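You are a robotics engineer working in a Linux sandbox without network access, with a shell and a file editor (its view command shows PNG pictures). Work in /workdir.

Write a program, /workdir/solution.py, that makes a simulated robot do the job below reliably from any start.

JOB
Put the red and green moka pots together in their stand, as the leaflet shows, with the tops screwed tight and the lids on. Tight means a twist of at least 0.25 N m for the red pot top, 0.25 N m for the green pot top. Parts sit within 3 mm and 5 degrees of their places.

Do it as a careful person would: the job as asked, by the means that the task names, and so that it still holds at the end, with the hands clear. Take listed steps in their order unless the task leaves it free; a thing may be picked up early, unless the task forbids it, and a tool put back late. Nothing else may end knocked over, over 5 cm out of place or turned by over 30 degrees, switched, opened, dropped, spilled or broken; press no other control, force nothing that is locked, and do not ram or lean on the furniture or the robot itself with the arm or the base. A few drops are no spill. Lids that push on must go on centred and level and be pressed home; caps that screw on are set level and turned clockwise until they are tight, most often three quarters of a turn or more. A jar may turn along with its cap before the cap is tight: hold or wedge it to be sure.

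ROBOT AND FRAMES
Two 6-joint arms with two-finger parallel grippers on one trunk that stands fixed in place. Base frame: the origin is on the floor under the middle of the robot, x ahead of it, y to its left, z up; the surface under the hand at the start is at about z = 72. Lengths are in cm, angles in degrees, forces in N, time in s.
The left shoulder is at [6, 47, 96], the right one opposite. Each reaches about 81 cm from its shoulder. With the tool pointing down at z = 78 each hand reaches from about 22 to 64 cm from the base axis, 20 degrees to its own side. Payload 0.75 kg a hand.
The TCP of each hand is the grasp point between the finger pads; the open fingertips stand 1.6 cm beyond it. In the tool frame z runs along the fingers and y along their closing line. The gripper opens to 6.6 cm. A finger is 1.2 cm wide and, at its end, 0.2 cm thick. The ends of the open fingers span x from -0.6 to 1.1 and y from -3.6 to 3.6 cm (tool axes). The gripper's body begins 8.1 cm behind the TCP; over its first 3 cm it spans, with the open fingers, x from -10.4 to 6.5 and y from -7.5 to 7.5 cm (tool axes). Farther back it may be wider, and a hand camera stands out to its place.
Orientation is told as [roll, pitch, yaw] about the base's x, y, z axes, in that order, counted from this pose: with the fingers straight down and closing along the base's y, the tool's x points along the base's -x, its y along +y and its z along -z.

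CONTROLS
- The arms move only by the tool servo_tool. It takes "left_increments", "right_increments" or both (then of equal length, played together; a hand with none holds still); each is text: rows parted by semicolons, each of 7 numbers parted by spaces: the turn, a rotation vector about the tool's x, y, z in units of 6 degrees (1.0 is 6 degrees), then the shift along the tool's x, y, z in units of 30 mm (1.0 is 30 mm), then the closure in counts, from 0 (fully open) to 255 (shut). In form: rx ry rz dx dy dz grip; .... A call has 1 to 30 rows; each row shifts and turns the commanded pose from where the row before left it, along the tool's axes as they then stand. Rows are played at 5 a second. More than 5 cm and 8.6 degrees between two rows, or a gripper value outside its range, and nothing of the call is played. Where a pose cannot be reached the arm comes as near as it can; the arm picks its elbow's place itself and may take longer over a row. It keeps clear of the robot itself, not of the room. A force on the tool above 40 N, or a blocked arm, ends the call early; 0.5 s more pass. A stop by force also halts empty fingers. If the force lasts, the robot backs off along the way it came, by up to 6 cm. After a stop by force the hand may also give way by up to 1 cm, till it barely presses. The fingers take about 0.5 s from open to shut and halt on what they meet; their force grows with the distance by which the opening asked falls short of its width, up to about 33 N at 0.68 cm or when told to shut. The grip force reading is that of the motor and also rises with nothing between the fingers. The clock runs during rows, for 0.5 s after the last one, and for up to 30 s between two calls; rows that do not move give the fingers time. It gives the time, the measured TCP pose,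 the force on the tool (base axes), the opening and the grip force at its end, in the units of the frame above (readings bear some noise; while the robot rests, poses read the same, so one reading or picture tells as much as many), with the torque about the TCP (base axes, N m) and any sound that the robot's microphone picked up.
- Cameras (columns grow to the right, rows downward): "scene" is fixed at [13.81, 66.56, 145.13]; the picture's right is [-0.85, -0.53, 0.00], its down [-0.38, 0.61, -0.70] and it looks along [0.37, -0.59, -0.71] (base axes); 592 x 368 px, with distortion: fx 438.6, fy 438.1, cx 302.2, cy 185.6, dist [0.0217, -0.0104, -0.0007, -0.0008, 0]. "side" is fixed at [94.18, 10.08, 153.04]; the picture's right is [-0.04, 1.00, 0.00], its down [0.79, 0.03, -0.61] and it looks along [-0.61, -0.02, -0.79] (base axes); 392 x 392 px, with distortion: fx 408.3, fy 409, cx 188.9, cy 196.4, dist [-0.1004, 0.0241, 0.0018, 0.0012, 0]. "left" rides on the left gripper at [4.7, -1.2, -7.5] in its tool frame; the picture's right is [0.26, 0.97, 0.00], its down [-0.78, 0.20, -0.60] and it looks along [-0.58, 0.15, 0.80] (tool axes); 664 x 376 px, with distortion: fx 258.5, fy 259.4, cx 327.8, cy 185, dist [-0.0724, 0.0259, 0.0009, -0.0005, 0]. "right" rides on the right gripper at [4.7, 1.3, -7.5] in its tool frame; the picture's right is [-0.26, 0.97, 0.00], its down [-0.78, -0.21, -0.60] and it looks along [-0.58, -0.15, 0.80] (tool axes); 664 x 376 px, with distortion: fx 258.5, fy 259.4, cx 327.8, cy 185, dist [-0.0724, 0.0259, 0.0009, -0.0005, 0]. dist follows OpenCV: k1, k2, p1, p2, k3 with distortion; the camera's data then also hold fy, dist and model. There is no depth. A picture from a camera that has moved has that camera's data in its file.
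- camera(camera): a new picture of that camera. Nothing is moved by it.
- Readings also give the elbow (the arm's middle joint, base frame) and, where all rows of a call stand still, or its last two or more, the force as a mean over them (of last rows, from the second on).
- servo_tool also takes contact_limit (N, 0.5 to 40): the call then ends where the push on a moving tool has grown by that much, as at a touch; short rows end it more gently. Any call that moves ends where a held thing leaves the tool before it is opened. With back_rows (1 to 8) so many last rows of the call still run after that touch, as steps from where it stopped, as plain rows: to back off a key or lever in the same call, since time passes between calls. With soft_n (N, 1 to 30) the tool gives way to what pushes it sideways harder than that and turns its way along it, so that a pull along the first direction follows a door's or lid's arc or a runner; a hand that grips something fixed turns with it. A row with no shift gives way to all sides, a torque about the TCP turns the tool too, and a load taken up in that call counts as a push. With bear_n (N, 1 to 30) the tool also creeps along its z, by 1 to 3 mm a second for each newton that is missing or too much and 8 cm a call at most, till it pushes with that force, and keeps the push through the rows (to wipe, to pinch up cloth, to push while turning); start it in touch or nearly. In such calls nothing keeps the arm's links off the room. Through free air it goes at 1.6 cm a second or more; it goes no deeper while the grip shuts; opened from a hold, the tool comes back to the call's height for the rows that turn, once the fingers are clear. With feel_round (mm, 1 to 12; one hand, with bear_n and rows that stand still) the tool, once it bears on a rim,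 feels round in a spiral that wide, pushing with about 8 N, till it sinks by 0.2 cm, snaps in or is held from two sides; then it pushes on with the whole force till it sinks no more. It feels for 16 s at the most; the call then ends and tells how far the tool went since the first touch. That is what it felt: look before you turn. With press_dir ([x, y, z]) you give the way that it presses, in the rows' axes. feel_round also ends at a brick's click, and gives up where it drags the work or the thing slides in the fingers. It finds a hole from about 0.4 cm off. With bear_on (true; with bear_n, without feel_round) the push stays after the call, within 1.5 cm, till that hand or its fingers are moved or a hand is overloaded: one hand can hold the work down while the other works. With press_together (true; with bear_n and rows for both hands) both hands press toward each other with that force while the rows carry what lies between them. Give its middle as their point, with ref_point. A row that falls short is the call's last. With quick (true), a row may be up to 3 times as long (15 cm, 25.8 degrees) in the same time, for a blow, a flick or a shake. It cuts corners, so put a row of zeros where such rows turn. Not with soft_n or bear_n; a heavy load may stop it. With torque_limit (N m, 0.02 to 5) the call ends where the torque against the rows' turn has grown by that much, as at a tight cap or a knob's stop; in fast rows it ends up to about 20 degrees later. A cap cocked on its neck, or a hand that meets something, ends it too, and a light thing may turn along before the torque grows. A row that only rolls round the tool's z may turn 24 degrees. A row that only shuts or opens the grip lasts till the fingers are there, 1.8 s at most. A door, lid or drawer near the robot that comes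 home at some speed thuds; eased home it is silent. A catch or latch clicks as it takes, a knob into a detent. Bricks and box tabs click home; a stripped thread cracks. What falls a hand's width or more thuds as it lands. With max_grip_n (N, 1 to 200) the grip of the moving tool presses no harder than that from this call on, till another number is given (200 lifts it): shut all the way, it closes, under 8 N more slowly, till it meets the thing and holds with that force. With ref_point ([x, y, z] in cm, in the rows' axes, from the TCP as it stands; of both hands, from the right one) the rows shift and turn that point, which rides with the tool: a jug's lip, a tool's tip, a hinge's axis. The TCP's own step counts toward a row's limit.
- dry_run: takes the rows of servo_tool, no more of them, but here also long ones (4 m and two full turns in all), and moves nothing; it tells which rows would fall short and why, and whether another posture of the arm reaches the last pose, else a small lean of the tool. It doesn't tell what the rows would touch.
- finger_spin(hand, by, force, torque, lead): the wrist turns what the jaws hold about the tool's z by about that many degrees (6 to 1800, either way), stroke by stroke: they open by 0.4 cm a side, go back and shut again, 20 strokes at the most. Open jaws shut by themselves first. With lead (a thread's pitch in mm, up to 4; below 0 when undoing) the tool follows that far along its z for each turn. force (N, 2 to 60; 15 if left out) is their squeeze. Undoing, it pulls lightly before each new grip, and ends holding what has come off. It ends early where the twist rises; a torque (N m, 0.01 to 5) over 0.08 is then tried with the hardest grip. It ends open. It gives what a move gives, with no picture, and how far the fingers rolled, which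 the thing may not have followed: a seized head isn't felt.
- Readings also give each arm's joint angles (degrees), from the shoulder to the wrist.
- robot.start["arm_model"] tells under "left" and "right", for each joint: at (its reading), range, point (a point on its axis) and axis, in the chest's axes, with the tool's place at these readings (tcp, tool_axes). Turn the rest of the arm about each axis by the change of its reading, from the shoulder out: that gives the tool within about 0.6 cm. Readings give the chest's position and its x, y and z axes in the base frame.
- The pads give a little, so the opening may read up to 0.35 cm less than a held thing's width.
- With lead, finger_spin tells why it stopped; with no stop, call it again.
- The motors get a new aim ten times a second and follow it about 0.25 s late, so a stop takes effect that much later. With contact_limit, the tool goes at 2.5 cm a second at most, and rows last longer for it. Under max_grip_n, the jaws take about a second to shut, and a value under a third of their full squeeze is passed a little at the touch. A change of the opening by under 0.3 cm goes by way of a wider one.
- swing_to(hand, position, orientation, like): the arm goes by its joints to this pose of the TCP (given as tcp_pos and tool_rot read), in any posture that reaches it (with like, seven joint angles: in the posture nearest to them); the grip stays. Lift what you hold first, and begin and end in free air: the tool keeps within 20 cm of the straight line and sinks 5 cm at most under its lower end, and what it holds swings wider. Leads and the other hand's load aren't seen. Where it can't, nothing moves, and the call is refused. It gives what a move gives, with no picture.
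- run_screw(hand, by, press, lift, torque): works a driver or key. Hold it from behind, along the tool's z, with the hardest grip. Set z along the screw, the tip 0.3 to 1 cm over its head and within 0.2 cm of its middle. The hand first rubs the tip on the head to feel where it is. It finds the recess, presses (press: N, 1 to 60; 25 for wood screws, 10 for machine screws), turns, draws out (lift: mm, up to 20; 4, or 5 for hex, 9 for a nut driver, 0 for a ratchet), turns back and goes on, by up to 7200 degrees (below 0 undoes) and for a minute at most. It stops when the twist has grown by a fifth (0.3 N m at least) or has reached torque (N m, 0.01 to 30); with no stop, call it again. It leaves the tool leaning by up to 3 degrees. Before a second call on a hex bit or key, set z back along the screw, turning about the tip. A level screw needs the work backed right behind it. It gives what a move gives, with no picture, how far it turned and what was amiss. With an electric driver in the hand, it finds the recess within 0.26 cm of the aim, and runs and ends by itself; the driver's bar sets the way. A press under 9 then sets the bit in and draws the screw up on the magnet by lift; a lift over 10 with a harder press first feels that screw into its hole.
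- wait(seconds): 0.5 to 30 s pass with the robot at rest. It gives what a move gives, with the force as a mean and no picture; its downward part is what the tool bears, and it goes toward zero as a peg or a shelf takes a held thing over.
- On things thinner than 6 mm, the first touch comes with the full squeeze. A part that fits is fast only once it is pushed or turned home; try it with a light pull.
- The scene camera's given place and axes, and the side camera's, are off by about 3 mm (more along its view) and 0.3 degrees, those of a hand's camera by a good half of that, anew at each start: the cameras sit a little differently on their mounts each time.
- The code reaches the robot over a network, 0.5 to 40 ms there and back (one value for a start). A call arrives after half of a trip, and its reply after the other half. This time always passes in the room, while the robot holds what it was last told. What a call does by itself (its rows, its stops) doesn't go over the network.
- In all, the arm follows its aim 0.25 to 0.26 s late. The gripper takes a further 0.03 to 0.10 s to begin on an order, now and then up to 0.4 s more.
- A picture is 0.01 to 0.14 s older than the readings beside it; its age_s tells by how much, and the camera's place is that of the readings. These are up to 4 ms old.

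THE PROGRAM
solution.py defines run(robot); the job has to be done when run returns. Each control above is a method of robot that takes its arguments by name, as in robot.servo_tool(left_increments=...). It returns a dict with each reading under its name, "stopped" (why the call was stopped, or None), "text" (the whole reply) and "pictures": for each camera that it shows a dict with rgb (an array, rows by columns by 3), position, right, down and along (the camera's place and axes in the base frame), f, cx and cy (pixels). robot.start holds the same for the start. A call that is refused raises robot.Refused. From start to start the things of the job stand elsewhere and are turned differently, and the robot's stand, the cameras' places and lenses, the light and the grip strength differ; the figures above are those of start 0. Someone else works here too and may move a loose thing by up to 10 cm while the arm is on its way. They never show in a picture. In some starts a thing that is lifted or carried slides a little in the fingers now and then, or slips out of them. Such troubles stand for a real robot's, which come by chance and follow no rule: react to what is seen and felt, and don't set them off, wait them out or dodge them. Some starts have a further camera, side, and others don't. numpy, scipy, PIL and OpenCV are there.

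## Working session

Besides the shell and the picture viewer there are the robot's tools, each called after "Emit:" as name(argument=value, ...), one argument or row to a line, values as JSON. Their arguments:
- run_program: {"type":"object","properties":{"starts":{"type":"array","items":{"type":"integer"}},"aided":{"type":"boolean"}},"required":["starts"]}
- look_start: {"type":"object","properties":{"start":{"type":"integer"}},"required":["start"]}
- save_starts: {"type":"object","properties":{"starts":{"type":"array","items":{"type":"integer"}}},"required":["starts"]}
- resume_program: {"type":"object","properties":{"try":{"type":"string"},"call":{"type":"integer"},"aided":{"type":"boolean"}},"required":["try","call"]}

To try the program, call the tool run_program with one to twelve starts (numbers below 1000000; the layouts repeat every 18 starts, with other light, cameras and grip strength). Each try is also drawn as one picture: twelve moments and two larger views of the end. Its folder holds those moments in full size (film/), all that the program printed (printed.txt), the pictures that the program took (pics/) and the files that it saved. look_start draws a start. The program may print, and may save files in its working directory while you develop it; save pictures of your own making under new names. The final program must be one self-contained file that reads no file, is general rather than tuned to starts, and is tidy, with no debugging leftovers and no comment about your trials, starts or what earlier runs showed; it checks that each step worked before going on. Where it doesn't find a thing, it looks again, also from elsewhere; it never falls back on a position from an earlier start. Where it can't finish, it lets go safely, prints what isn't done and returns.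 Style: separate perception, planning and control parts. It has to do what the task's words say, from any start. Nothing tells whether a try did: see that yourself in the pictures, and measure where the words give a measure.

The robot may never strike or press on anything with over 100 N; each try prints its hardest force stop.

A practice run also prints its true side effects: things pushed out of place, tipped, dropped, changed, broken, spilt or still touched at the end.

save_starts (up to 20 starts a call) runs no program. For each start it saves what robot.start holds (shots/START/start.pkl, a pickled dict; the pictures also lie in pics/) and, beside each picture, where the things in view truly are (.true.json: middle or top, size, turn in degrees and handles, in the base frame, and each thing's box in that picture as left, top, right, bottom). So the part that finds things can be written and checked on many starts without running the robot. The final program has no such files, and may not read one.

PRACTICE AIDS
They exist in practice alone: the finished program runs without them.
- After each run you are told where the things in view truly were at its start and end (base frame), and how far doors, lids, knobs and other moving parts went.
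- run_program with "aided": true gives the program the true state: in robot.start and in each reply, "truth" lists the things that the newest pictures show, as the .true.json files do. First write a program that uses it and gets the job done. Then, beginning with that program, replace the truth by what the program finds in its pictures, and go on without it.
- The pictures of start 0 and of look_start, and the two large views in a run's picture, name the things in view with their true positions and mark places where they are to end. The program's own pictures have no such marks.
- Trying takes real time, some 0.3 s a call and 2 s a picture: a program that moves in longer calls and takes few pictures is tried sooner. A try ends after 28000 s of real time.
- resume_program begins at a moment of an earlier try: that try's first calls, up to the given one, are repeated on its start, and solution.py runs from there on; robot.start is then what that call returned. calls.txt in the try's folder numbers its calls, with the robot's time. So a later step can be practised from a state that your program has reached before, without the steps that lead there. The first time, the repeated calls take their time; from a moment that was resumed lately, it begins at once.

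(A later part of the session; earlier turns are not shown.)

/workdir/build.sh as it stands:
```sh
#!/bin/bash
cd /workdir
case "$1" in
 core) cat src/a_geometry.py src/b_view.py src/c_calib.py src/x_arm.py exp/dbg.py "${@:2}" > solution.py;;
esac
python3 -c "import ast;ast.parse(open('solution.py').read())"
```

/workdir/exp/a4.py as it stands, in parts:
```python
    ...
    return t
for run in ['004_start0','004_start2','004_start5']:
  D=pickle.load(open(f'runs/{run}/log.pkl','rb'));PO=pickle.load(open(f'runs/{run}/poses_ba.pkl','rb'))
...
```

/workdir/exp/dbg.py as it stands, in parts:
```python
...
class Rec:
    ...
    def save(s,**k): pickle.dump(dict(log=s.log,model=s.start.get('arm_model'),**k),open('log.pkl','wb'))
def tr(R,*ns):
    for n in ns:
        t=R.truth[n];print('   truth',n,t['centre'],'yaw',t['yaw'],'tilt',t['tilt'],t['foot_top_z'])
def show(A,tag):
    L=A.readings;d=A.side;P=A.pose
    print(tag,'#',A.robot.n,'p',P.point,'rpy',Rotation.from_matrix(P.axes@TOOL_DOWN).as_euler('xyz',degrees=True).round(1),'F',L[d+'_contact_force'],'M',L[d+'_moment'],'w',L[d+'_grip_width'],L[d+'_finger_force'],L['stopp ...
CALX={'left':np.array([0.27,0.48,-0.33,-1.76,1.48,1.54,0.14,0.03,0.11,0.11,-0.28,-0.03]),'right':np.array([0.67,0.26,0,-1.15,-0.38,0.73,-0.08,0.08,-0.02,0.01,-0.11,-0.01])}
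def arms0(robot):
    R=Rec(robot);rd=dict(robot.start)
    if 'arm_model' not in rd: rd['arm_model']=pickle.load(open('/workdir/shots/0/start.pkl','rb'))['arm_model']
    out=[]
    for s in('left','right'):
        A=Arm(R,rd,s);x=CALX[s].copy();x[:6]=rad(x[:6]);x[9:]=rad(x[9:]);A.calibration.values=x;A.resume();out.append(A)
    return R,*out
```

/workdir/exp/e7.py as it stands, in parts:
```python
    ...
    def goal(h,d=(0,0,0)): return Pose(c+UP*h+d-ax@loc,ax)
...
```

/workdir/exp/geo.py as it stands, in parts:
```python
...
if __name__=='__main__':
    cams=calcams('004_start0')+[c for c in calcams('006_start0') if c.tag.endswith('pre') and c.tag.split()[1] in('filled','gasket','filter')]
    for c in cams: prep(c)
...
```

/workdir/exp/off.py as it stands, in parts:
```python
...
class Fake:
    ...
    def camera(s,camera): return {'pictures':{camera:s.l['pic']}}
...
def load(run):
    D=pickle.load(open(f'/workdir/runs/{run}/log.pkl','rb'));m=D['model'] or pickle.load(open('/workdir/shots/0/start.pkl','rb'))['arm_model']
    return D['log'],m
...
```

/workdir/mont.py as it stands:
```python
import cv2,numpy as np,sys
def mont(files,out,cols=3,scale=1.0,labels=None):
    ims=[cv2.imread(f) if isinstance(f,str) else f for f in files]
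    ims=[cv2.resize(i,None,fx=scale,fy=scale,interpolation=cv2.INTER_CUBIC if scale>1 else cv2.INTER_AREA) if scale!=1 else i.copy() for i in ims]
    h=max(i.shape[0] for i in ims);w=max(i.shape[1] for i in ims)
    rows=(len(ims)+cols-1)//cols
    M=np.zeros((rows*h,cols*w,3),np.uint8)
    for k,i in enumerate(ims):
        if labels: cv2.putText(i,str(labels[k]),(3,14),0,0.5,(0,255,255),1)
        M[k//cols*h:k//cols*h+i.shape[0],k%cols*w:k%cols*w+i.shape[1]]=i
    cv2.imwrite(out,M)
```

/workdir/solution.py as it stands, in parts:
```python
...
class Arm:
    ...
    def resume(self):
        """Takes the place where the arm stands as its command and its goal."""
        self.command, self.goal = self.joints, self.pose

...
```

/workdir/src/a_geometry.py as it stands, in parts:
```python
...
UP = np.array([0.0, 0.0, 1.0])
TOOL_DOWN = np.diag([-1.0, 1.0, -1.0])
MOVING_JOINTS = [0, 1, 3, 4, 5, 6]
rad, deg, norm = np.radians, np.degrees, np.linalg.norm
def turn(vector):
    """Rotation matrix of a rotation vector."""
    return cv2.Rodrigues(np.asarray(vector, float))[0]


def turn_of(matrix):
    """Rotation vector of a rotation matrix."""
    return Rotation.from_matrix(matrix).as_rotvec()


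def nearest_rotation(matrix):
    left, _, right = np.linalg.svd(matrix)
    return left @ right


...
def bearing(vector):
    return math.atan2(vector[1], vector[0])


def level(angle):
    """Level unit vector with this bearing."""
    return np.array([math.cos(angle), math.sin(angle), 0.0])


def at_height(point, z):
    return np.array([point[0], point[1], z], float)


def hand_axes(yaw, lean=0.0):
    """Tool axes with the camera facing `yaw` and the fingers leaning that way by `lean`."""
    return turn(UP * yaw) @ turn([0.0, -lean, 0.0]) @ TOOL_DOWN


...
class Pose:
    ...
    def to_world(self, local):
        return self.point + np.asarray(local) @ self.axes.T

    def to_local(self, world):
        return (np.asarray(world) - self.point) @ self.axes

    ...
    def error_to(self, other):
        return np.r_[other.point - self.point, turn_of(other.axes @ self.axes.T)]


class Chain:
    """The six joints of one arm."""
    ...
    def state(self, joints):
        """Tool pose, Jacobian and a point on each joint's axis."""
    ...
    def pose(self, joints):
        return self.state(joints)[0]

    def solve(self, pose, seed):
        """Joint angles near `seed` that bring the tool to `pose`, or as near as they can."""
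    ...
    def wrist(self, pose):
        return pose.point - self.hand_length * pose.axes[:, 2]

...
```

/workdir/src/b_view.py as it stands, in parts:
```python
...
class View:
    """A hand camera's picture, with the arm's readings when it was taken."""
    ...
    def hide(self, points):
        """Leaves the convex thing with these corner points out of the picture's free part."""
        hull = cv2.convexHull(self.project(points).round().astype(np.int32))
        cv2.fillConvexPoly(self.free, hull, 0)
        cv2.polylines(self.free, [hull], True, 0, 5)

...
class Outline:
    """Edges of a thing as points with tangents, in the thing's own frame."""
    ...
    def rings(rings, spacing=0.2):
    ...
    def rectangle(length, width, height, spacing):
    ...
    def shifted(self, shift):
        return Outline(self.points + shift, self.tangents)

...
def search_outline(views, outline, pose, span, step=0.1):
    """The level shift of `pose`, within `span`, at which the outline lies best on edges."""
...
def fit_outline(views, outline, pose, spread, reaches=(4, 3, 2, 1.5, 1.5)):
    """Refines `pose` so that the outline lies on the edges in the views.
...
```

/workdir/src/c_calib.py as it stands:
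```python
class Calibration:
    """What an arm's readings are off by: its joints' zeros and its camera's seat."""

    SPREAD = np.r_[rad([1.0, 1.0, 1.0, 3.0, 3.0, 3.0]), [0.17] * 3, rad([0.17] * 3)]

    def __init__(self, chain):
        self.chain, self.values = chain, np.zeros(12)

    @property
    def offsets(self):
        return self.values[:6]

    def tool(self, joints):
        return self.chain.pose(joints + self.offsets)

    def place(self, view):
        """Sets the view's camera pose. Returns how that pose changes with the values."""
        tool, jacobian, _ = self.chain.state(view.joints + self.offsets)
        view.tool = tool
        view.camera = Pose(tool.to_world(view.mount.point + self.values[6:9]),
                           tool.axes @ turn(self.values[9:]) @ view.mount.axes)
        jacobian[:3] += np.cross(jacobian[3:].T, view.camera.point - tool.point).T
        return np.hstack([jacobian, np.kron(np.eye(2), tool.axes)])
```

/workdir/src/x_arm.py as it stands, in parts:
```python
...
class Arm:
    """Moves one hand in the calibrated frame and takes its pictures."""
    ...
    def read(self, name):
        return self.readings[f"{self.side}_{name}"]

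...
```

Emit:
run_program(
  starts=[0],
  aided=true,
)

```text
start 0: the program ran to its end; ended at 333 s after 437 calls; force stops 0; side effects: none; picture: runs/011_start0/film.png
truly, at the start (base frame, cm): pot stand middle [44.9, 9.1, 74.4], turned -90.0 degrees; large boiler middle [33.3, 22.7, 76.3], turned -90.0 degrees; large filled funnel middle [57.7, 32.9, 75.9], turned -165.0 degrees; large gasket middle [33.4, 4.5, 73.6], turned -90.0 degrees; large filter plate middle [55.8, 23.1, 74.5], turned -90.0 degrees; red pot lid middle [31.0, 32.5, 74.7], turned -89.0 degrees; small boiler middle [36.0, -4.4, 75.9], turned -176.0 degrees; small filled funnel middle [55.4, -13.8, 75.5], turned 5.0 degrees; small gasket middle [33.3, 13.5, 73.6], turned -90.0 degrees; small filter plate middle [55.9, -4.9, 74.5], turned -90.0 degrees; green pot lid middle [35.3, -14.2, 74.7], turned 121.0 degrees; red pot top middle [45.8, 30.1, 76.9], turned -180.0 degrees; green pot top middle [46.1, -11.9, 76.4], turned -180.0 degrees; moka parts board middle [44.4, 9.1, 73.4], turned -90.0 degrees; walnut divider middle [37.7, -32.5, 73.0], turned -90.0 degrees; walnut divider middle [55.0, -32.5, 73.0], turned -90.0 degrees
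truly, at the end (base frame, cm): pot stand middle [44.9, 9.1, 74.4], turned -90.0 degrees; large boiler middle [33.3, 22.7, 76.3], turned -90.0 degrees; large filled funnel middle [57.7, 32.9, 75.9], turned -165.0 degrees; large gasket middle [33.4, 4.5, 73.6], turned -90.0 degrees; large filter plate middle [55.8, 23.1, 74.5], turned -90.0 degrees; red pot lid middle [31.0, 32.5, 74.7], turned -89.0 degrees; small boiler middle [36.0, -4.4, 75.9], turned -176.0 degrees; small filled funnel middle [55.4, -13.8, 75.5], turned 5.0 degrees; small gasket middle [33.3, 13.5, 73.6], turned -90.0 degrees; small filter plate middle [55.9, -4.9, 74.5], turned -90.0 degrees; green pot lid middle [35.3, -14.2, 74.7], turned 121.0 degrees; red pot top middle [45.8, 30.1, 76.9], turned -180.0 degrees; green pot top middle [46.1, -11.9, 76.4], turned -180.0 degrees; yellow bar cloth middle [35.3, 45.5, 74.1]; moka parts board middle [44.4, 9.1, 73.4], turned -90.0 degrees; red napkin middle [51.1, 44.3, 73.6]
```

```bash
cd /workdir; python3 -c "import matplotlib; print(matplotlib.__version__)"; cat > /tmp/t.py <<'E'
import pickle,glob,numpy as np,cv2
np.set_printoptions(precision=2,suppress=True,linewidth=200)
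D=pickle.load(open(sorted(glob.glob('/workdir/runs/*'))[-1]+'/log.pkl','rb'))['D']
import sys;sys.path.insert(0,'/workdir')
from mont import mont
ims=[]
for k in range(3):
    a=[d for d in D if d['tag']==(k,'arr')][0]
    for d in [a]+[d for d in D if d['tag']==(k,'tiny')]: print(k,np.degrees(d['q']-a['c']),d['r'],d['p'])
    for j in (0,1,2,4):
        S=[d for d in D if d['tag']==(k,j)]
        if not S: continue
        im=np.full((330,330,3),255,np.uint8);sc=60 if j==1 else 80 if j==2 else 140;o=np.array([240 if j==1 else 165,165])
        for g in np.arange(-4,4,.5): 
            cv2.line(im,(int(o[0]+g*sc),0),(int(o[0]+g*sc),330),(220,220,220) if g else (0,0,0));cv2.line(im,(0,int(o[1]+g*sc)),(330,int(o[1]+g*sc)),(220,220,220) if g else (0,0,0))
        P=np.array([(np.degrees(d['c'][j]-a['c'][j]),np.degrees(d['q'][j]-a['c'][j])) for d in S])
        px=(o+P*[sc,-sc]).astype(np.int32);cv2.polylines(im,[px],False,(255,0,0))
        for p in px: cv2.circle(im,tuple(p),2,(0,0,255),-1)
        cv2.putText(im,f'pose{k} joint{j}',(3,14),0,.5,(0,0,0));ims.append(im)
mont(ims,'/workdir/v/m.png',4)
E
python3 /tmp/t.py
```

```text
0 [ 0.08 -0.41 -0.89  0.23  0.44 -0.08] [39.1 33.3  0.  75.7  2.  68.6  7.6] [44.91 14.53 88.08]
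0 [ 0.05 -0.28 -0.82  0.25  0.34 -0.13] [39.1 33.5  0.  75.8  2.  68.5  7.6] [44.91 14.56 87.93]
0 [ 0.02 -0.26 -0.59  0.27  0.2  -0.17] [39.1 33.5  0.  76.   2.  68.4  7.5] [44.87 14.62 87.8 ]
0 [ 0.02 -0.22 -0.61  0.28  0.27 -0.17] [39.1 33.5  0.  76.   2.  68.3  7.5] [44.85 14.63 87.77]
0 [ 0.01 -0.23 -0.55  0.29  0.22 -0.17] [39.1 33.5  0.  76.   2.  68.3  7.5] [44.84 14.64 87.75]
0 [ 0.05 -0.21 -0.56  0.18  0.23 -0.09] [39.1 33.5  0.  76.1  2.  68.3  7.5] [44.84 14.64 87.74]
0 [ 0.06 -0.21 -0.52  0.18  0.19 -0.09] [39.  33.5  0.  76.1  2.  68.3  7.5] [44.83 14.64 87.72]
0 [ 0.05 -0.16 -0.57  0.19  0.29 -0.1 ] [39.  33.5  0.  76.1  2.  68.3  7.5] [44.82 14.65 87.7 ]
0 [ 0.03 -0.19 -0.5   0.19  0.25 -0.13] [39.  33.5  0.  76.1  2.  68.3  7.5] [44.82 14.68 87.69]
1 [-0.2  -2.21  3.77  0.05 -1.51 -0.2 ] [47.9 65.9  0.  15.   1.8 97.5 16.5] [45.76  2.07 87.59]
1 [-0.23 -1.67  3.08  0.08 -1.27 -0.22] [47.9 65.6  0.  16.1  1.8 96.8 16.5] [45.79  2.07 87.38]
1 [-0.23 -1.44  2.63  0.08 -1.05 -0.21] [47.9 65.6  0.  16.1  1.8 96.8 16.5] [45.79  2.06 87.38]
1 [-0.18 -1.99  3.61  0.03 -1.67 -0.29] [47.9 65.8  0.  15.5  1.8 97.  16.5] [45.79  2.01 87.44]
1 [-0.17 -1.75  3.12  0.03 -1.42 -0.27] [47.9 65.8  0.  15.5  1.8 97.  16.5] [45.79  2.   87.45]
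1 [-0.16 -1.48  2.55  0.03 -1.12 -0.26] [47.9 65.8  0.  15.4  1.8 97.  16.5] [45.79  1.99 87.46]
1 [-0.15 -2.19  3.97 -0.   -1.93 -0.27] [47.9 65.8  0.  15.4  1.8 97.  16.5] [45.79  1.98 87.46]
1 [-0.14 -2.01  3.61 -0.   -1.75 -0.26] [47.9 65.8  0.  15.4  1.8 97.  16.5] [45.79  1.97 87.46]
1 [-0.17 -2.03  3.65  0.09 -1.79 -0.27] [47.9 65.9  0.  15.3  1.8 97.  16.5] [45.79  1.96 87.47]
2 [-0.4  -0.76 -0.42  0.43  0.3  -0.7 ] [ 34.5   5.    0.  121.1   2.2  51.4   2.8] [33.43 27.45 87.78]
2 [-0.4  -0.7  -0.26  0.44  0.08 -0.71] [ 34.4   5.1   0.  121.2   2.2  51.3   2.8] [33.4  27.47 87.68]
2 [-0.4  -0.72 -0.2   0.44  0.03 -0.71] [ 34.4   5.1   0.  121.2   2.2  51.3   2.8] [33.38 27.48 87.66]
2 [-0.42 -0.68 -0.22  0.45  0.12 -0.73] [ 34.4   5.1   0.  121.2   2.2  51.3   2.8] [33.37 27.5  87.65]
2 [-0.38 -0.65 -0.09  0.45  0.05 -0.6 ] [ 34.4   5.1   0.  121.4   2.2  51.3   2.9] [33.3  27.52 87.57]
2 [-0.35 -0.66 -0.02  0.45 -0.01 -0.47] [ 34.5   5.1   0.  121.4   2.2  51.3   3. ] [33.27 27.52 87.55]
2 [-0.33 -0.68  0.03  0.45 -0.04 -0.45] [ 34.5   5.1   0.  121.4   2.3  51.3   3. ] [33.25 27.52 87.54]
2 [-0.35 -0.63 -0.04  0.46  0.08 -0.47] [ 34.5   5.1   0.  121.5   2.3  51.3   3. ] [33.25 27.53 87.54]
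2 [-0.33 -0.65  0.01  0.46  0.05 -0.45] [ 34.5   5.1   0.  121.5   2.3  51.3   3. ] [33.23 27.53 87.53]Traceback (most recent call last):
  File "<string>", line 1, in <module>
    import matplotlib; print(matplotlib.__version__)
    ^^^^^^^^^^^^^^^^^
ModuleNotFoundError: No module named 'matplotlib'
```

View /workdir/v/m.png

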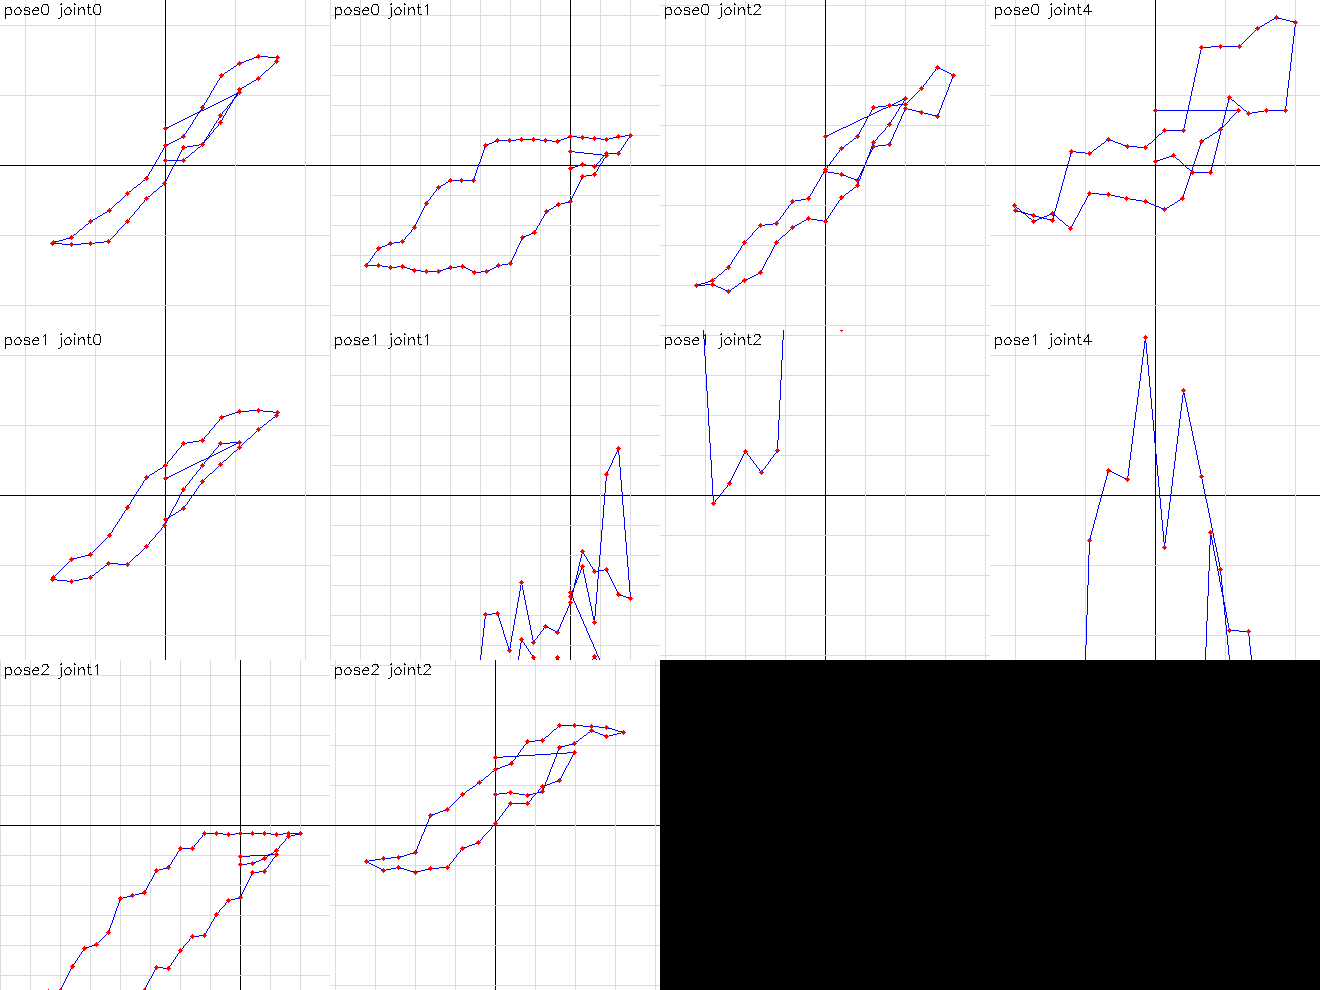

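```bash
cd /workdir; cat > /tmp/t.py <<'E'
import pickle,glob,numpy as np,cv2
np.set_printoptions(precision=2,suppress=True,linewidth=200)
D=pickle.load(open('/workdir/runs/011_start0/log.pkl','rb'))['D']
for k,j in((0,4),(0,2)):
    a=[d for d in D if d['tag']==(k,'arr')][0]
    for d in [d for d in D if d['tag']==(k,j)][:28]: print('%5.2f'%np.degrees(d['c'][j]-a['c'][j]),d['r'][[0,1,3,4,5,6]],d['p'],np.array(d['F']),np.array(d['M']))
    print()
E
python3 /tmp/t.py
```

```text
 0.00 [39.  34.  76.8  2.  68.1  7.4] [44.56 14.93 86.96] [-5.6  4.2 -2.2] [-0.07 -0.18  0.01]
 0.13 [39.  34.  76.8  2.  68.1  7.4] [44.57 14.93 86.98] [-4.4  2.6 -1.6] [-0.07 -0.15 -0.02]
 0.27 [39.  34.  76.7  2.  68.1  7.4] [44.58 14.92 86.99] [ 0.1 -1.3 -0.8] [ 0.04 -0.04 -0.01]
 0.40 [39.  34.  76.7  2.  68.1  7.4] [44.58 14.92 86.99] [ 0.5 -0.2 -0.6] [ 0.14 -0.03 -0.02]
 0.53 [39.  34.  76.7  1.9 68.5  7.5] [44.49 15.02 86.96] [-3.3  3.5 -2.4] [-0.16 -0.15  0.06]
 0.67 [39.  34.  76.7  1.9 68.6  7.5] [44.49 15.01 86.98] [-2.8  3.4 -1.5] [-0.22 -0.12  0.03]
 0.80 [39.  34.  76.7  1.9 68.6  7.5] [44.49 15.   86.99] [-2.3  2.8 -2. ] [-0.2  -0.1   0.04]
 0.93 [39.  34.  76.7  1.9 68.6  7.5] [44.49 15.   86.99] [ 3.1 -3.3  0.5] [-0.05 -0.02  0.  ]
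 1.00 [39.  34.  76.7  2.1 69.2  7.4] [44.27 15.09 87.03] [-7.7  6.  -1.5] [-0.1  -0.22 -0.02]
 0.87 [39.  34.  76.6  2.1 69.2  7.4] [44.28 15.08 87.04] [-7.3  5.  -1.3] [-0.1  -0.18  0.02]
 0.73 [39.  34.  76.4  2.1 69.   7.4] [44.46 14.93 87.17] [ 0.9 -1.4  0.3] [ 0.16  0.13 -0.05]
 0.60 [39.  34.  76.4  2.1 68.9  7.4] [44.48 14.91 87.16] [ 4.  -2.1  1.7] [ 0.17  0.14 -0.04]
 0.47 [39.  34.  76.4  2.1 68.9  7.4] [44.48 14.91 87.16] [-0.6  0.2  0.1] [0.14 0.02 0.02]
 0.33 [39.  34.  76.4  2.1 68.9  7.3] [44.49 14.91 87.16] [-7.7  4.7 -1.6] [-0.04 -0.1  -0.03]
 0.20 [39.  34.  76.4  2.1 68.3  7.5] [44.68 14.78 87.15] [ 3.3 -3.7  0.8] [ 0.18  0.13 -0.09]
 0.07 [39.  34.  76.4  2.1 68.3  7.5] [44.68 14.78 87.15] [-3.3  3.8 -1.4] [-0.05 -0.09  0.  ]
-0.07 [39.  34.  76.4  2.1 68.2  7.5] [44.7  14.77 87.16] [ 1.1 -0.6  1.2] [0.09 0.16 0.  ]
-0.20 [39.  34.  76.3  2.1 68.2  7.5] [44.7  14.76 87.16] [-6.6  5.3 -2. ] [-0.12 -0.14  0.02]
-0.33 [39.  34.  76.3  2.1 68.2  7.5] [44.71 14.75 87.18] [-6.8  5.2 -1.6] [-0.13 -0.13  0.  ]
-0.47 [39.  34.  76.3  2.1 68.2  7.5] [44.73 14.74 87.19] [-7.9  6.7 -1.5] [-0.11 -0.05 -0.01]
-0.60 [39.  34.  76.2  2.1 68.2  7.5] [44.72 14.76 87.22] [-6.4  4.5 -0.1] [0.06 0.04 0.01]
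-0.73 [39.  34.  76.2  2.1 67.8  7.4] [44.87 14.62 87.21] [-2.8  0.5  0.7] [ 0.2   0.12 -0.05]
-0.87 [39.  34.  76.2  2.2 67.8  7.4] [44.88 14.61 87.22] [-5.8  4.7 -1.5] [ 0.11  0.01 -0.01]
-1.00 [39.  34.  76.2  2.2 67.8  7.4] [44.89 14.6  87.23] [-5.5  4.9 -0.6] [ 0.08 -0.04 -0.01]
-1.00 [39.  34.  76.1  2.2 67.8  7.4] [44.91 14.6  87.24] [-5.8  4.1 -0.3] [ 0.1  -0.02 -0.03]
-0.87 [39.  34.  76.1  2.2 67.8  7.4] [44.92 14.59 87.25] [-3.8  3.3 -0.1] [ 0.08  0.12 -0.01]
-0.73 [39.  34.  76.1  2.2 67.7  7.4] [44.92 14.59 87.29] [ 0.3 -0.6  0.2] [0.14 0.18 0.01]
-0.60 [39.  34.  76.1  2.2 67.6  7.4] [44.94 14.57 87.29] [ 4.6 -3.4  1.5] [0.13 0.19 0.02]

 0.00 [39.1 33.9 76.4  1.9 68.2  7.6] [44.67 14.84 87.16] [-3.6  2.9  0.2] [-0.02  0.02  0.01]
 0.20 [39.1 33.9 76.4  1.9 68.1  7.6] [44.71 14.81 87.16] [ 3.2 -3.4  1.6] [ 0.12  0.15 -0.02]
 0.40 [39.1 33.9 76.5  2.1 68.2  7.6] [44.66 14.76 87.15] [-0.9  0.1 -0.6] [-0.07 -0.18  0.02]
 0.60 [39.  33.9 76.9  2.1 68.1  7.5] [44.53 14.9  86.98] [ 3.5 -4.2  1.5] [0.03 0.04 0.01]
 0.80 [39.  33.9 76.9  2.  68.1  7.5] [44.54 14.93 86.97] [ 4.  -2.3  1.4] [-0.05  0.07  0.03]
 1.00 [39.  33.9 77.3  2.  67.7  7.5] [44.45 15.   86.72] [ 5.7 -4.   2.2] [0.04 0.11 0.01]
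 1.20 [39.  33.9 77.3  2.  68.5  7.5] [44.25 15.18 86.71] [-6.4  5.6 -1.1] [-0.08 -0.17  0.  ]
 1.40 [39.  33.9 77.3  2.  68.5  7.5] [44.26 15.17 86.71] [ 1.8 -1.5  1. ] [0.12 0.05 0.03]
 1.60 [39.  34.  77.6  2.  68.2  7.5] [44.2  15.23 86.57] [ 5.6 -5.   2.4] [ 0.21  0.13 -0.02]
 1.40 [39.  34.  77.8  2.  68.1  7.5] [44.16 15.26 86.5 ] [-1.3  0.5  0.8] [-0.05 -0.17 -0.03]
 1.20 [39.  33.9 77.6  2.  68.5  7.5] [44.15 15.27 86.61] [-8.9  7.3 -1.8] [-0.08 -0.19  0.01]
 1.00 [39.  34.  77.4  2.  68.5  7.5] [44.21 15.22 86.68] [-8.9  7.7 -1.3] [-0.09 -0.09  0.03]
 0.80 [39.  34.  77.3  2.  68.2  7.4] [44.33 15.1  86.73] [ 0.6 -0.3 -0.2] [ 0.22  0.13 -0.01]
 0.60 [39.  34.  77.2  2.  68.2  7.4] [44.36 15.08 86.77] [-7.4  6.6 -2.1] [-0.03 -0.18 -0.03]
 0.40 [39.  34.  76.9  2.  68.4  7.4] [44.43 15.05 86.92] [-8.9  7.4 -1.1] [-0.11 -0.21  0.  ]
 0.20 [39.  34.  76.8  2.  68.4  7.4] [44.48 15.   86.97] [-5.9  4.1 -1.2] [ 0.17  0.14 -0.02]
 0.00 [39.  34.  76.5  2.  68.4  7.4] [44.6  14.9  87.08] [-7.6  6.5 -1.5] [-0.11 -0.16  0.01]
-0.20 [39.  34.  76.2  2.  68.5  7.4] [44.7  14.79 87.23] [-3.5  3.6 -0.7] [ 0.17  0.14 -0.01]
-0.40 [39.  34.  76.2  2.  68.4  7.4] [44.73 14.76 87.25] [-6.7  5.9 -1.1] [ 0.04 -0.1  -0.01]
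-0.60 [39.  34.  75.9  2.1 68.4  7.4] [44.84 14.66 87.4 ] [-5.3  3.7  0.6] [ 0.17  0.12 -0.02]
-0.80 [39.  34.  75.9  2.1 68.4  7.4] [44.87 14.63 87.42] [-7.7  6.  -2. ] [-0.03 -0.13  0.  ]
-1.00 [39.  34.  75.7  2.1 68.4  7.4] [44.93 14.58 87.51] [-5.5  5.  -1.2] [ 0.12  0.1  -0.04]
-1.20 [39.  34.  75.4  2.1 68.4  7.4] [45.06 14.49 87.66] [-8.2  6.2 -2.2] [-0.02 -0.15  0.02]
-1.40 [39.  34.  75.2  2.1 68.4  7.4] [45.13 14.43 87.79] [-7.5  6.1 -1.3] [0.09 0.05 0.02]
-1.60 [39.  34.  75.2  2.1 68.4  7.4] [45.14 14.42 87.81] [-6.3  5.5 -1.6] [ 0.06 -0.07 -0.03]
-1.40 [39.  34.  75.1  2.1 68.4  7.4] [45.16 14.4  87.82] [-2.8  1.6 -0.2] [ 0.15  0.09 -0.01]
-1.20 [39.  34.  75.1  2.1 68.3  7.4] [45.18 14.39 87.83] [-1.1  0.6 -0.5] [ 0.02  0.03 -0.01]
-1.00 [39.  34.  75.1  2.1 68.2  7.4] [45.17 14.37 87.8 ] [ 4.2 -4.2  1.1] [0.13 0.2  0.01]
```

```bash
cd /workdir; cat > /tmp/t.py <<'E'
exec(open('/workdir/exp/off.py').read())
D=pickle.load(open('/workdir/runs/011_start0/log.pkl','rb'))
for s in (0,5):
  st=pickle.load(open(f'/workdir/shots/{s}/start.pkl','rb'));print(st['arm_model']['left'],st['chest position'],st['chest axes'])
st=pickle.load(open('/workdir/shots/0/start.pkl','rb'))
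A=Arm(None,st,'left')
for k in range(3):
    E=np.array([A.chain.pose(rad(d['r'][MOVING_JOINTS])).point-d['p'] for d in D['D'] if d['tag'][0]==k]);print(E.mean(0),E.std(0))
    E=np.array([deg(d['q'])-d['r'][MOVING_JOINTS] for d in D['D'] if d['tag'][0]==k]);print('   q',E.mean(0),E.std(0))
print(st['pictures']['left']['position'],st['pictures']['left']['right'],st['pictures']['left'].keys())
E
python3 /tmp/t.py
```

```text
{'at': [52.56, 20.52, 0.01, 77.27, -0.03, 83.1, 52.46], 'range': [[-175.0, 175.0], [-104.0, 70.0], [0.0, 0.0], [2.0, 178.0], [-175.0, 175.0], [-105.0, 126.0], [-175.0, 175.0]], 'point': [[6.0, 47.0, -4.8], [6.0, 47.0, 0.0], [6.0, 47.0, 0.0], [15.78, 34.22, 26.01], [27.83, 18.49, 23.3], [33.85, 10.62, 21.94], [33.76, 10.75, 11.47]], 'axis': [[0.0, 0.0, -1.0], [0.794, 0.6079, 0.0], [0.0, 0.0, 0.0], [0.794, 0.6079, 0.0], [-0.6023, 0.7867, 0.1355], [0.7941, 0.6079, 0.0005], [0.009, -0.0126, 0.9999]], 'slides': [False, False, False, False, False, False, False], 'tcp': [33.68, 10.87, 1.97], 'tool_axes': [[-1.0, 0.0011, 0.0082], [0.0012, 0.9999, 0.0126], [-0.0082, 0.0126, -0.9999]]} [-0.01, -0.01, 95.99] [[1.0, 0.0004, 0.0], [-0.0004, 1.0, 0.0], [0.0, 0.0, 1.0]]
{'at': [51.08, 12.4, 0.0, 76.27, 0.01, 92.12, 50.96], 'range': [[-175.0, 175.0], [-104.0, 70.0], [0.0, 0.0], [2.0, 178.0], [-175.0, 175.0], [-105.0, 126.0], [-175.0, 175.0]], 'point': [[6.0, 47.0, -4.8], [6.0, 47.0, 0.0], [6.0, 47.0, 0.0], [13.7, 37.46, 28.02], [26.26, 21.91, 28.49], [32.54, 14.13, 28.72], [32.45, 14.24, 18.24]], 'axis': [[0.0, 0.0, -1.0], [0.778, 0.6282, 0.0], [0.0, 0.0, 0.0], [0.778, 0.6282, 0.0], [-0.6281, 0.7778, -0.0232], [0.778, 0.6282, -0.0002], [0.0088, -0.0106, 0.9999]], 'slides': [False, False, False, False, False, False, False], 'tcp': [32.37, 14.34, 8.75], 'tool_axes': [[-1.0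, 0.0012, 0.008], [0.0013, 0.9999, 0.0106], [-0.008, 0.0106, -0.9999]]} [0.01, 0.01, 96.01] [[1.0, 0.0, 0.0], [0.0, 1.0, 0.0], [0.0, 0.0, 1.0]]
[-0.01  0.01 -0.02] [0.02 0.03 0.03]
   q [ 0.    0.02 -0.07 -0.    0.04 -0.02] [0.03 0.04 0.06 0.04 0.06 0.05]
[-0.01  0.   -0.01] [0.02 0.02 0.04]
   q [-0.    0.24 -0.51  0.    0.27 -0.01] [0.02 0.36 0.74 0.04 0.38 0.05]
[-0.02  0.   -0.02] [0.03 0.02 0.02]
   q [-0.02  0.01 -0.06  0.    0.05 -0.03] [0.05 0.04 0.05 0.04 0.05 0.05]
[ 29.02   9.57 105.6 ] [-0.25  0.97  0.01] dict_keys(['position', 'right', 'down', 'along', 'f', 'cx', 'cy', 'fy', 'dist', 'model', 'age_s', 'rgb'])
```

```bash
cd /workdir; cat > /tmp/t.py <<'E'
exec(open('/workdir/exp/off.py').read())
ims=[]
for run in ['004_start0','004_start2','004_start5']:
  D=pickle.load(open(f'/workdir/runs/{run}/log.pkl','rb'))
  for j in (0,1,2,3,4,5):
    im=np.full((260,220,3),255,np.uint8)
    for g in np.arange(-3,3,.5): cv2.line(im,(0,int(100-g*45)),(220,int(100-g*45)),(220,220,220) if g else (0,0,0))
    for side in('left','right'):
      ch=Chain(D['model'][side],Pose(np.array([0,0,96.]),np.eye(3)));prev=None
      for m in D['moves']:
        if m['side']!=side: continue
        q=np.array(m['q']);q=q if abs(q).max()<7 else rad(q)
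        qc=ch.solve(Pose(m['cp'],m['cR']),q)
        if prev is not None and abs(deg(q-prev)[j])>(2 if j<3 else 1):
            r=norm((ch.wrist(ch.pose(q))+4*m['R'][:,2]-ch.shoulder)[:2])
            cv2.circle(im,(int((r-20)*5),int(100-deg(qc-q)[j]*45)),2,(0,0,255) if (q-prev)[j]>0 else (255,0,0),-1 if side=='left' else 1)
        prev=q
    cv2.putText(im,f'{run[-6:]} j{j}',(3,250),0,.5,(0,0,0));ims.append(im)
mont(ims,'/workdir/v/m.png',6)
E
python3 /tmp/t.py
```

```text
(no output)
```

View /workdir/v/m.png

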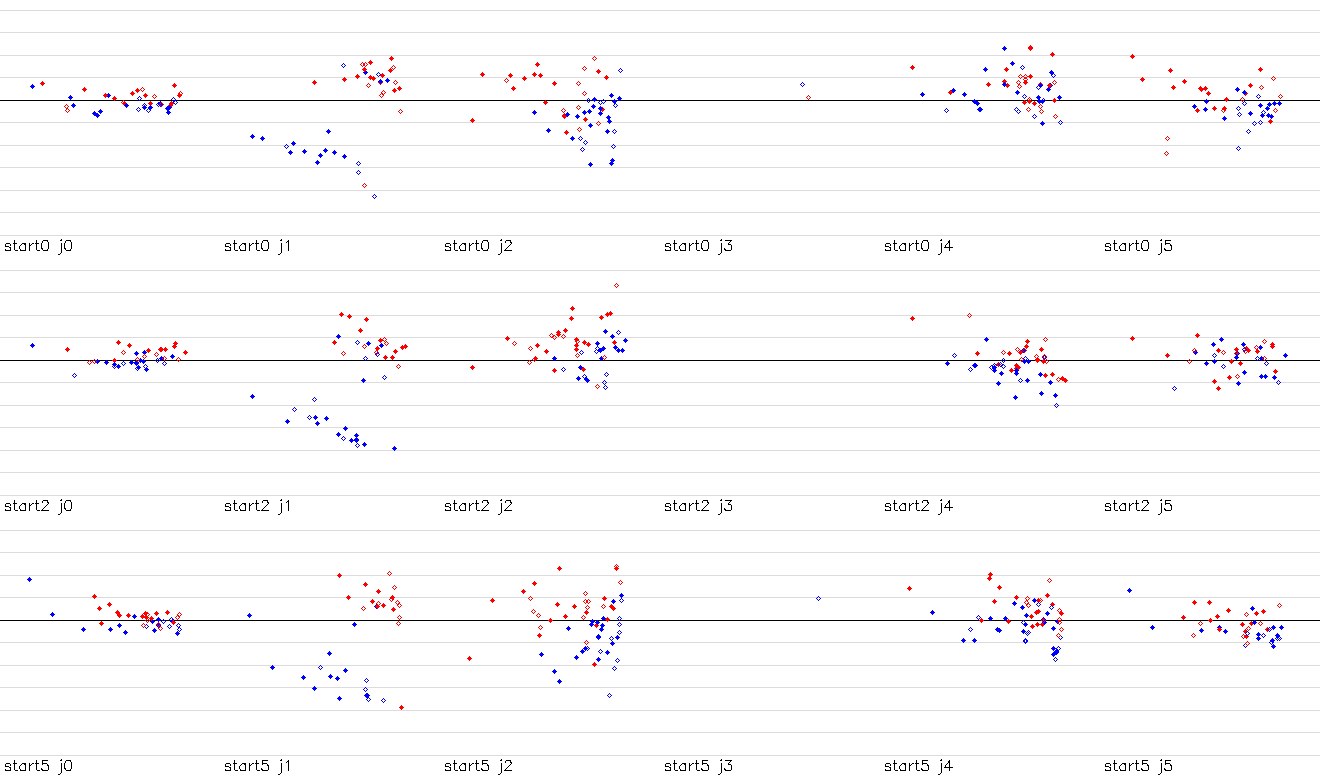

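```bash
cd /workdir; cat > src/x_arm.py <<'E'
# ======================================================================================
# Control: one arm
# ======================================================================================

OPEN_WIDTH = 6.6
ROW_SHIFT, ROW_TURN = 3.0, rad(6.0)
SHOULDER = 1
SINKING_LEAD = rad(0.45)       # what the shoulder's command must be ahead for it to sink
RISING_LEAD = rad(-0.036)      # the same for rising, for each cm of reach


class Arm:
    """Moves one hand in the calibrated frame and takes its pictures."""

    def __init__(self, robot, readings, side):
        self.robot, self.readings, self.side = robot, readings, side
        chest = Pose(np.array(readings["chest position"]), nearest_rotation(np.array(readings["chest axes"]).T))
        self.chain = Chain(readings["arm_model"][side], chest)
        self.calibration = Calibration(self.chain)
        self.closure = 0
        self.command = self.joints

    def read(self, name):
        return self.readings[f"{self.side}_{name}"]

    @property
    def read_pose(self):
        axes = Rotation.from_euler("xyz", self.read("tool_rot"), degrees=True).as_matrix() @ TOOL_DOWN
        return Pose(np.array(self.read("tcp_pos")), axes)

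    @property
    def joints(self):
        """The joints' readings, refined by the finer reading of the tool's pose."""
        joints = rad(np.array(self.read("joint angles"))[MOVING_JOINTS])
        pose, jacobian, _ = self.chain.state(joints)
        weight = np.r_[[rad(0.03) / 0.01] * 3, [1.0] * 3]
        rows = np.vstack([jacobian * weight[:, None], np.eye(6)])
        wanted = np.r_[pose.error_to(self.read_pose) * weight, np.zeros(6)]
        return joints + np.linalg.lstsq(rows, wanted, rcond=None)[0]

    @property
    def pose(self):
        return self.calibration.tool(self.joints)

    @property
    def opening(self):
        return self.read("grip_width")

    @property
    def push(self):
        """The upward force on the tool, with the joints' friction in it."""
        return self.read("contact_force")[2]

    def look(self):
        picture = self.robot.camera(camera=self.side)["pictures"][self.side]
        view = View(picture, self.side, self.joints, self.read_pose, self.opening)
        self.calibration.place(view)
        return view

    def play(self, commands, **options):
        """Plays a list of joint commands, a row or more each. Returns why it stopped, if it did."""
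        rows, last = [], self.chain.pose(self.command)
        for joints in commands:
            pose = self.chain.pose(joints)
            shift, spin = pose.point - last.point, turn_of(last.axes.T @ pose.axes)
            count = max(1, math.ceil(norm(shift) / 4.5), math.ceil(deg(norm(spin)) / 8.0))
            for i in range(count):
                local = shift @ last.axes @ turn(spin * i / count)
                numbers = np.r_[spin / ROW_TURN, local / ROW_SHIFT] / count
                rows.append(" ".join(f"{n:.5f}" for n in numbers) + f" {self.closure}")
            last = pose
        for first in range(0, len(rows), 30):
            increments = {f"{self.side}_increments": "; ".join(rows[first:first + 30])}
            reply = self.robot.servo_tool(**increments, **options)
            self.readings.update(reply)
            if reply["stopped"]:
                self.command = self.joints
                return reply["stopped"]
        self.command = commands[-1]
        return None

    def shoulder_lead(self, joints, sinking):
        wrist = self.chain.wrist(self.chain.pose(joints))
        return SINKING_LEAD if sinking else RISING_LEAD * norm((wrist - self.chain.shoulder)[:2])

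    def follow(self, poses, fine=False, rest=0, **options):
        """Goes through the poses, with the shoulder's friction made up for.

        With `fine`, the trim that the other joints have been given stays.
        """
        offsets, last = self.calibration.offsets, self.joints
        trim, commands = self.command - last, []
        for pose in poses:
            joints = self.chain.solve(pose, last + offsets) - offsets
            change = joints[SHOULDER] - last[SHOULDER]
            if abs(change) > rad(0.1):
                lead = self.shoulder_lead(joints, change > 0)
                if abs(lead - trim[SHOULDER]) > rad(0.6) or not fine:
                    trim[SHOULDER] = lead
                    if not commands:
                        commands.append(last + trim)
            if not fine:
                trim[np.arange(6) != SHOULDER] *= 0.5
            commands.append(joints + trim)
            last = joints
        return self.play(commands + commands[-1:] * rest, **options)

    def move(self, pose, step=3.0, **options):
        """Goes straight to `pose`, `step` cm a row."""
        start = self.pose
        error = start.error_to(pose)
        count = max(1, math.ceil(norm(error[:3]) / step), math.ceil(norm(error[3:]) / ROW_TURN))
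        poses = [Pose(start.point + error[:3] * share, turn(error[3:] * share) @ start.axes)
                 for share in np.arange(1, count + 1) / count]
        return self.follow(poses, **options)

    def error(self, goal, tip):
        """How far the point `tip` of the tool frame, and the tool's axes, are from `goal`."""
        pose = self.pose
        return np.r_[goal.to_world(tip) - pose.to_world(tip), pose.error_to(goal)[3:]]

    def nudge(self, error, tip, sink=0.0, gain=0.6):
        """One small step against the error, sideways and in angle, and `sink` cm down."""
        pose, jacobian, _ = self.chain.state(self.joints + self.calibration.offsets)
        jacobian[:3] += np.cross(jacobian[3:].T, pose.axes @ tip).T
        step = np.linalg.solve(jacobian, [0, 0, -sink, 0, 0, 0])
        weight = 1 / np.r_[0.04, 0.04, 0.4, rad([0.6, 0.6, 0.6])]
        rows = np.vstack([jacobian * weight[:, None], np.diag(1 / rad([1.0, 0.01, 1.0, 1.0, 1.0, 1.0]))])
        wanted = np.r_[error * [1, 1, 0, 1, 1, 1] * weight, np.zeros(6)]
        return self.play([self.command + step + gain * np.linalg.lstsq(rows, wanted, rcond=None)[0]])

    def settle(self, goal, tip=(0, 0, 0), within=0.06, angle=rad(0.8), tries=10):
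        """Brings the point `tip` of the tool frame over or under where `goal` has it."""
        for attempt in range(tries + 1):
            error = self.error(goal, tip)
            if norm(error[:2]) < within and norm(error[3:]) < angle:
                return True
            if attempt == tries or self.nudge(error, tip):
                return False

    def sink(self, goal, tip=(0, 0, 0), within=0.1, force=8.0, step=0.25):
        """Sinks to `goal` in small steps, keeping in line. Returns the height that is left."""
        waited = 0
        for _ in range(80):
            error = self.error(goal, tip)
            if -error[2] < 0.08 or self.push > force:
                break
            waited = waited + 1 if norm(error[:2]) > within and waited < 3 else 0
            if self.nudge(error, tip, 0.0 if waited else min(step, max(-error[2] * 0.7, 0.1))):
                break
        return -self.error(goal, tip)[2]

    def set_opening(self, width, force=200):
        self.closure = int(np.clip(round(255 * (1 - width / OPEN_WIDTH)), 0, 255))
        return self.play([self.command], max_grip_n=force)


E
python3 - <<'E'
s=open('/workdir/exp/dbg.py').read()
s=s.replace("A.calibration.values=x;A.resume();","A.calibration.values=x;")
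s=s.replace(",L['stopped'] or '',[l for l in L['text'].split('\\n') if not l.startswith(('left','right','chest','time'))] or '')",",[l[:150] for l in L['text'].split('\\n') if not l.startswith(('left','right','chest','time','stops so'))] or '')")
open('/workdir/exp/dbg.py','w').write(s)
E
cat > exp/h5.py <<'E'
BZ=73.1
RINGS={'boiler':[(2.4,6.2),(2.17,6.2)],'funnel':[(2.4,5.25),(2.02,5.25)],'gasket':[(2.65,.8),(1.95,.55)],'plate':[(2.25,.15)],'top':[(3.1,7.4),(2.87,7.4),(.42,6.2)],'lid':[(3.1,.8),(.57,3.1)],'pocket':[(3.07,0)]}
STAND=Outline.rectangle(21,8.4,2.4,.3)+Outline.rings([(3.07,2.4)]).shifted([-6,0,0])+Outline.rings([(2.67,2.4)]).shifted([6,0,0])
OFF=np.array([-.33,.32,-.1])
def cyl(p,r,h): return p+Outline.rings([(r,0),(r,h)],.6).points
def ring(v,rings,p,zs=.02,span=.5,tilt=.005,tag=''):
    o=Outline.rings(rings);P=Pose(np.array(p,float),np.eye(3))
    if span: P=search_outline([v],o,P,span)
    f=fit_outline([v],o,P,[1,1,zs,tilt,tilt,1e-3]);print('  ring',tag,f.pose.point,'tilt',deg(f.pose.axes[:2,2]),'sup %.2f seen %.2f'%(f.support,f.seen));return f.pose
def tc(R,n): return np.array(R.truth[n]['centre'])+OFF
def find(A,kind,p,span=.8,zs=.05,tag='',tilt=.005):
    A.robot.tag=kind+' '+tag;v=A.look();return ring(v,RINGS[kind],p,zs,span,tilt,kind+' '+tag).point,v
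def rise(A,z,step=1.):
    P=A.pose
    if P.point[2]<z-.5: A.move(Pose(at_height(P.point,z),P.axes),step,fine=True)
def hover(A,p,yaw,z=92):
    rise(A,z,1.5);A.move(Pose(at_height(p,z),hand_axes(rad(yaw))))
def stand(A,hide=None):
    R=A.robot;R.tag='stand';v=A.look();t=R.truth['pot stand']
    if hide is not None: v.hide(hide)
    P=Pose(at_height(np.array(t['centre'])+OFF,BZ),turn(UP*rad(t['yaw'])))
    f=fit_outline([v],STAND,P,[.5,.5,.1,.005,.005,.02]);print('  stand',f.pose.point,deg(bearing(f.pose.axes[:,0])).round(2),'sup %.2f seen %.2f'%(f.support,f.seen),t['centre'],t['yaw'])
    return f.pose.to_world([-6,0,2.4])
def pick(A,kind,name,foot,gz,yaw,force=12):
    R=A.robot;ax=hand_axes(rad(yaw))
    for k in range(2):
        t=R.truth[name];c=np.array(t['centre'])+OFF
        if kind=='top': c+=1.6*level(rad(t['yaw']))
        hover(A,c,yaw);A.move(Pose(at_height(c,foot+gz+3.5),ax),rest=1)
        c0=t['centre'];c,_=find(A,kind,at_height(c,foot),tag='pre')
        if R.truth[name]['centre']==c0: break
    P=Pose(at_height(c,foot+gz),ax);A.move(P.shifted(UP*2.5),.5,fine=True);A.settle(P)
    left=A.sink(P);A.set_opening(0,force);show(A,'grip %s left %.2f'%(kind,left))
    c,v=find(A,kind,c,0,tag='gripped');loc=v.tool.to_local(c);print('  local',loc)
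    return loc
def over(A,kind,loc,target,yaw,above):
    ax=hand_axes(rad(yaw));P=Pose(target-ax@loc,ax)
    hover(A,P.point,yaw,max(93,P.point[2]+above+4));A.move(P.shifted(UP*above),1.,rest=1)
    c,v=find(A,kind,A.pose.to_world(loc),0,tag='held');loc=v.tool.to_local(c);print('  local',loc)
    return loc,v,c
def down(A,loc,target,yaw,tag,**k):
    ax=hand_axes(rad(yaw));P=Pose(target-ax@loc,ax);A.settle(P,loc);n=A.robot.n
    left=A.sink(P,loc,**k);show(A,tag+' left %.2f calls %d err %s'%(left,A.robot.n-n,A.error(P,loc)[:2]))
E
cat > exp/e9.py <<'E'
def run(robot):
    R,A,B=arms0(robot);yaw=-30;ax=hand_axes(rad(yaw))
    B.move(Pose(np.array([30,-40,100.]),hand_axes(rad(20))))
    def back(z): A.set_opening(6.6);rise(A,z,.7);show(A,'risen')
    hover(A,[44.6,15.4],yaw);A.move(Pose(np.array([44.6,15.4,84.]),ax),rest=2)
    pk=stand(A)
    loc=pick(A,'boiler','large boiler',BZ,5.0,-40,20)
    for k in range(3):
        loc,v,c=over(A,'boiler',loc,pk,yaw,2);old=pk;pk=stand(A,cyl(c,3.1,6.2))
        if norm(pk-old)<.5: break
    pk=old if norm(pk-old)<.3 else pk
    down(A,loc,pk-UP*1.5,yaw,'boiler');back(85)
    c,_=find(A,'boiler',at_height(pk,BZ+1.5),tag='placed');tr(R,'large boiler','pot stand')
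    RIM=BZ+7.7
    loc=pick(A,'funnel','large filled funnel',BZ,5.3+1.1,-15)
    loc,v,_=over(A,'funnel',loc,at_height(c,RIM-5.2),yaw,6)
    down(A,loc,at_height(c,RIM-5.2+.8),yaw,'funnel',force=7);back(85)
    c,_=find(A,'funnel',at_height(c,RIM-5.2),tag='placed');tr(R,'large filled funnel','large boiler')
    loc=pick(A,'gasket','large gasket',BZ,1.78,-60)
    loc,v,_=over(A,'gasket',loc,at_height(c,RIM),yaw,2)
    down(A,loc,at_height(c,RIM-1),yaw,'gasket');back(85)
    c,_=find(A,'gasket',at_height(c,RIM-.3),zs=.3,tag='placed',tilt=.05);tr(R,'large gasket','large boiler')
    gtop=R.truth['large gasket']['foot_top_z'][1]-.1
    loc=pick(A,'plate','large filter plate',BZ+.7,2.0,-25)
    loc,v,_=over(A,'plate',loc,at_height(c,gtop),yaw,2)
    down(A,loc,at_height(c,gtop-1),yaw,'plate');back(85)
    c2,_=find(A,'plate',at_height(c,gtop-.3),zs=.3,tag='placed',tilt=.05);tr(R,'large filter plate','large gasket','large boiler')
    loc=pick(A,'top','red pot top',BZ,6.6,0,30)
    loc,v,_=over(A,'top',loc,at_height(c,gtop),90,2.5);show(A,'top over');print(repr(c),repr(loc),gtop)
    R.save()
E
./build.sh core exp/h5.py exp/e9.py
```

```text
(no output)
```

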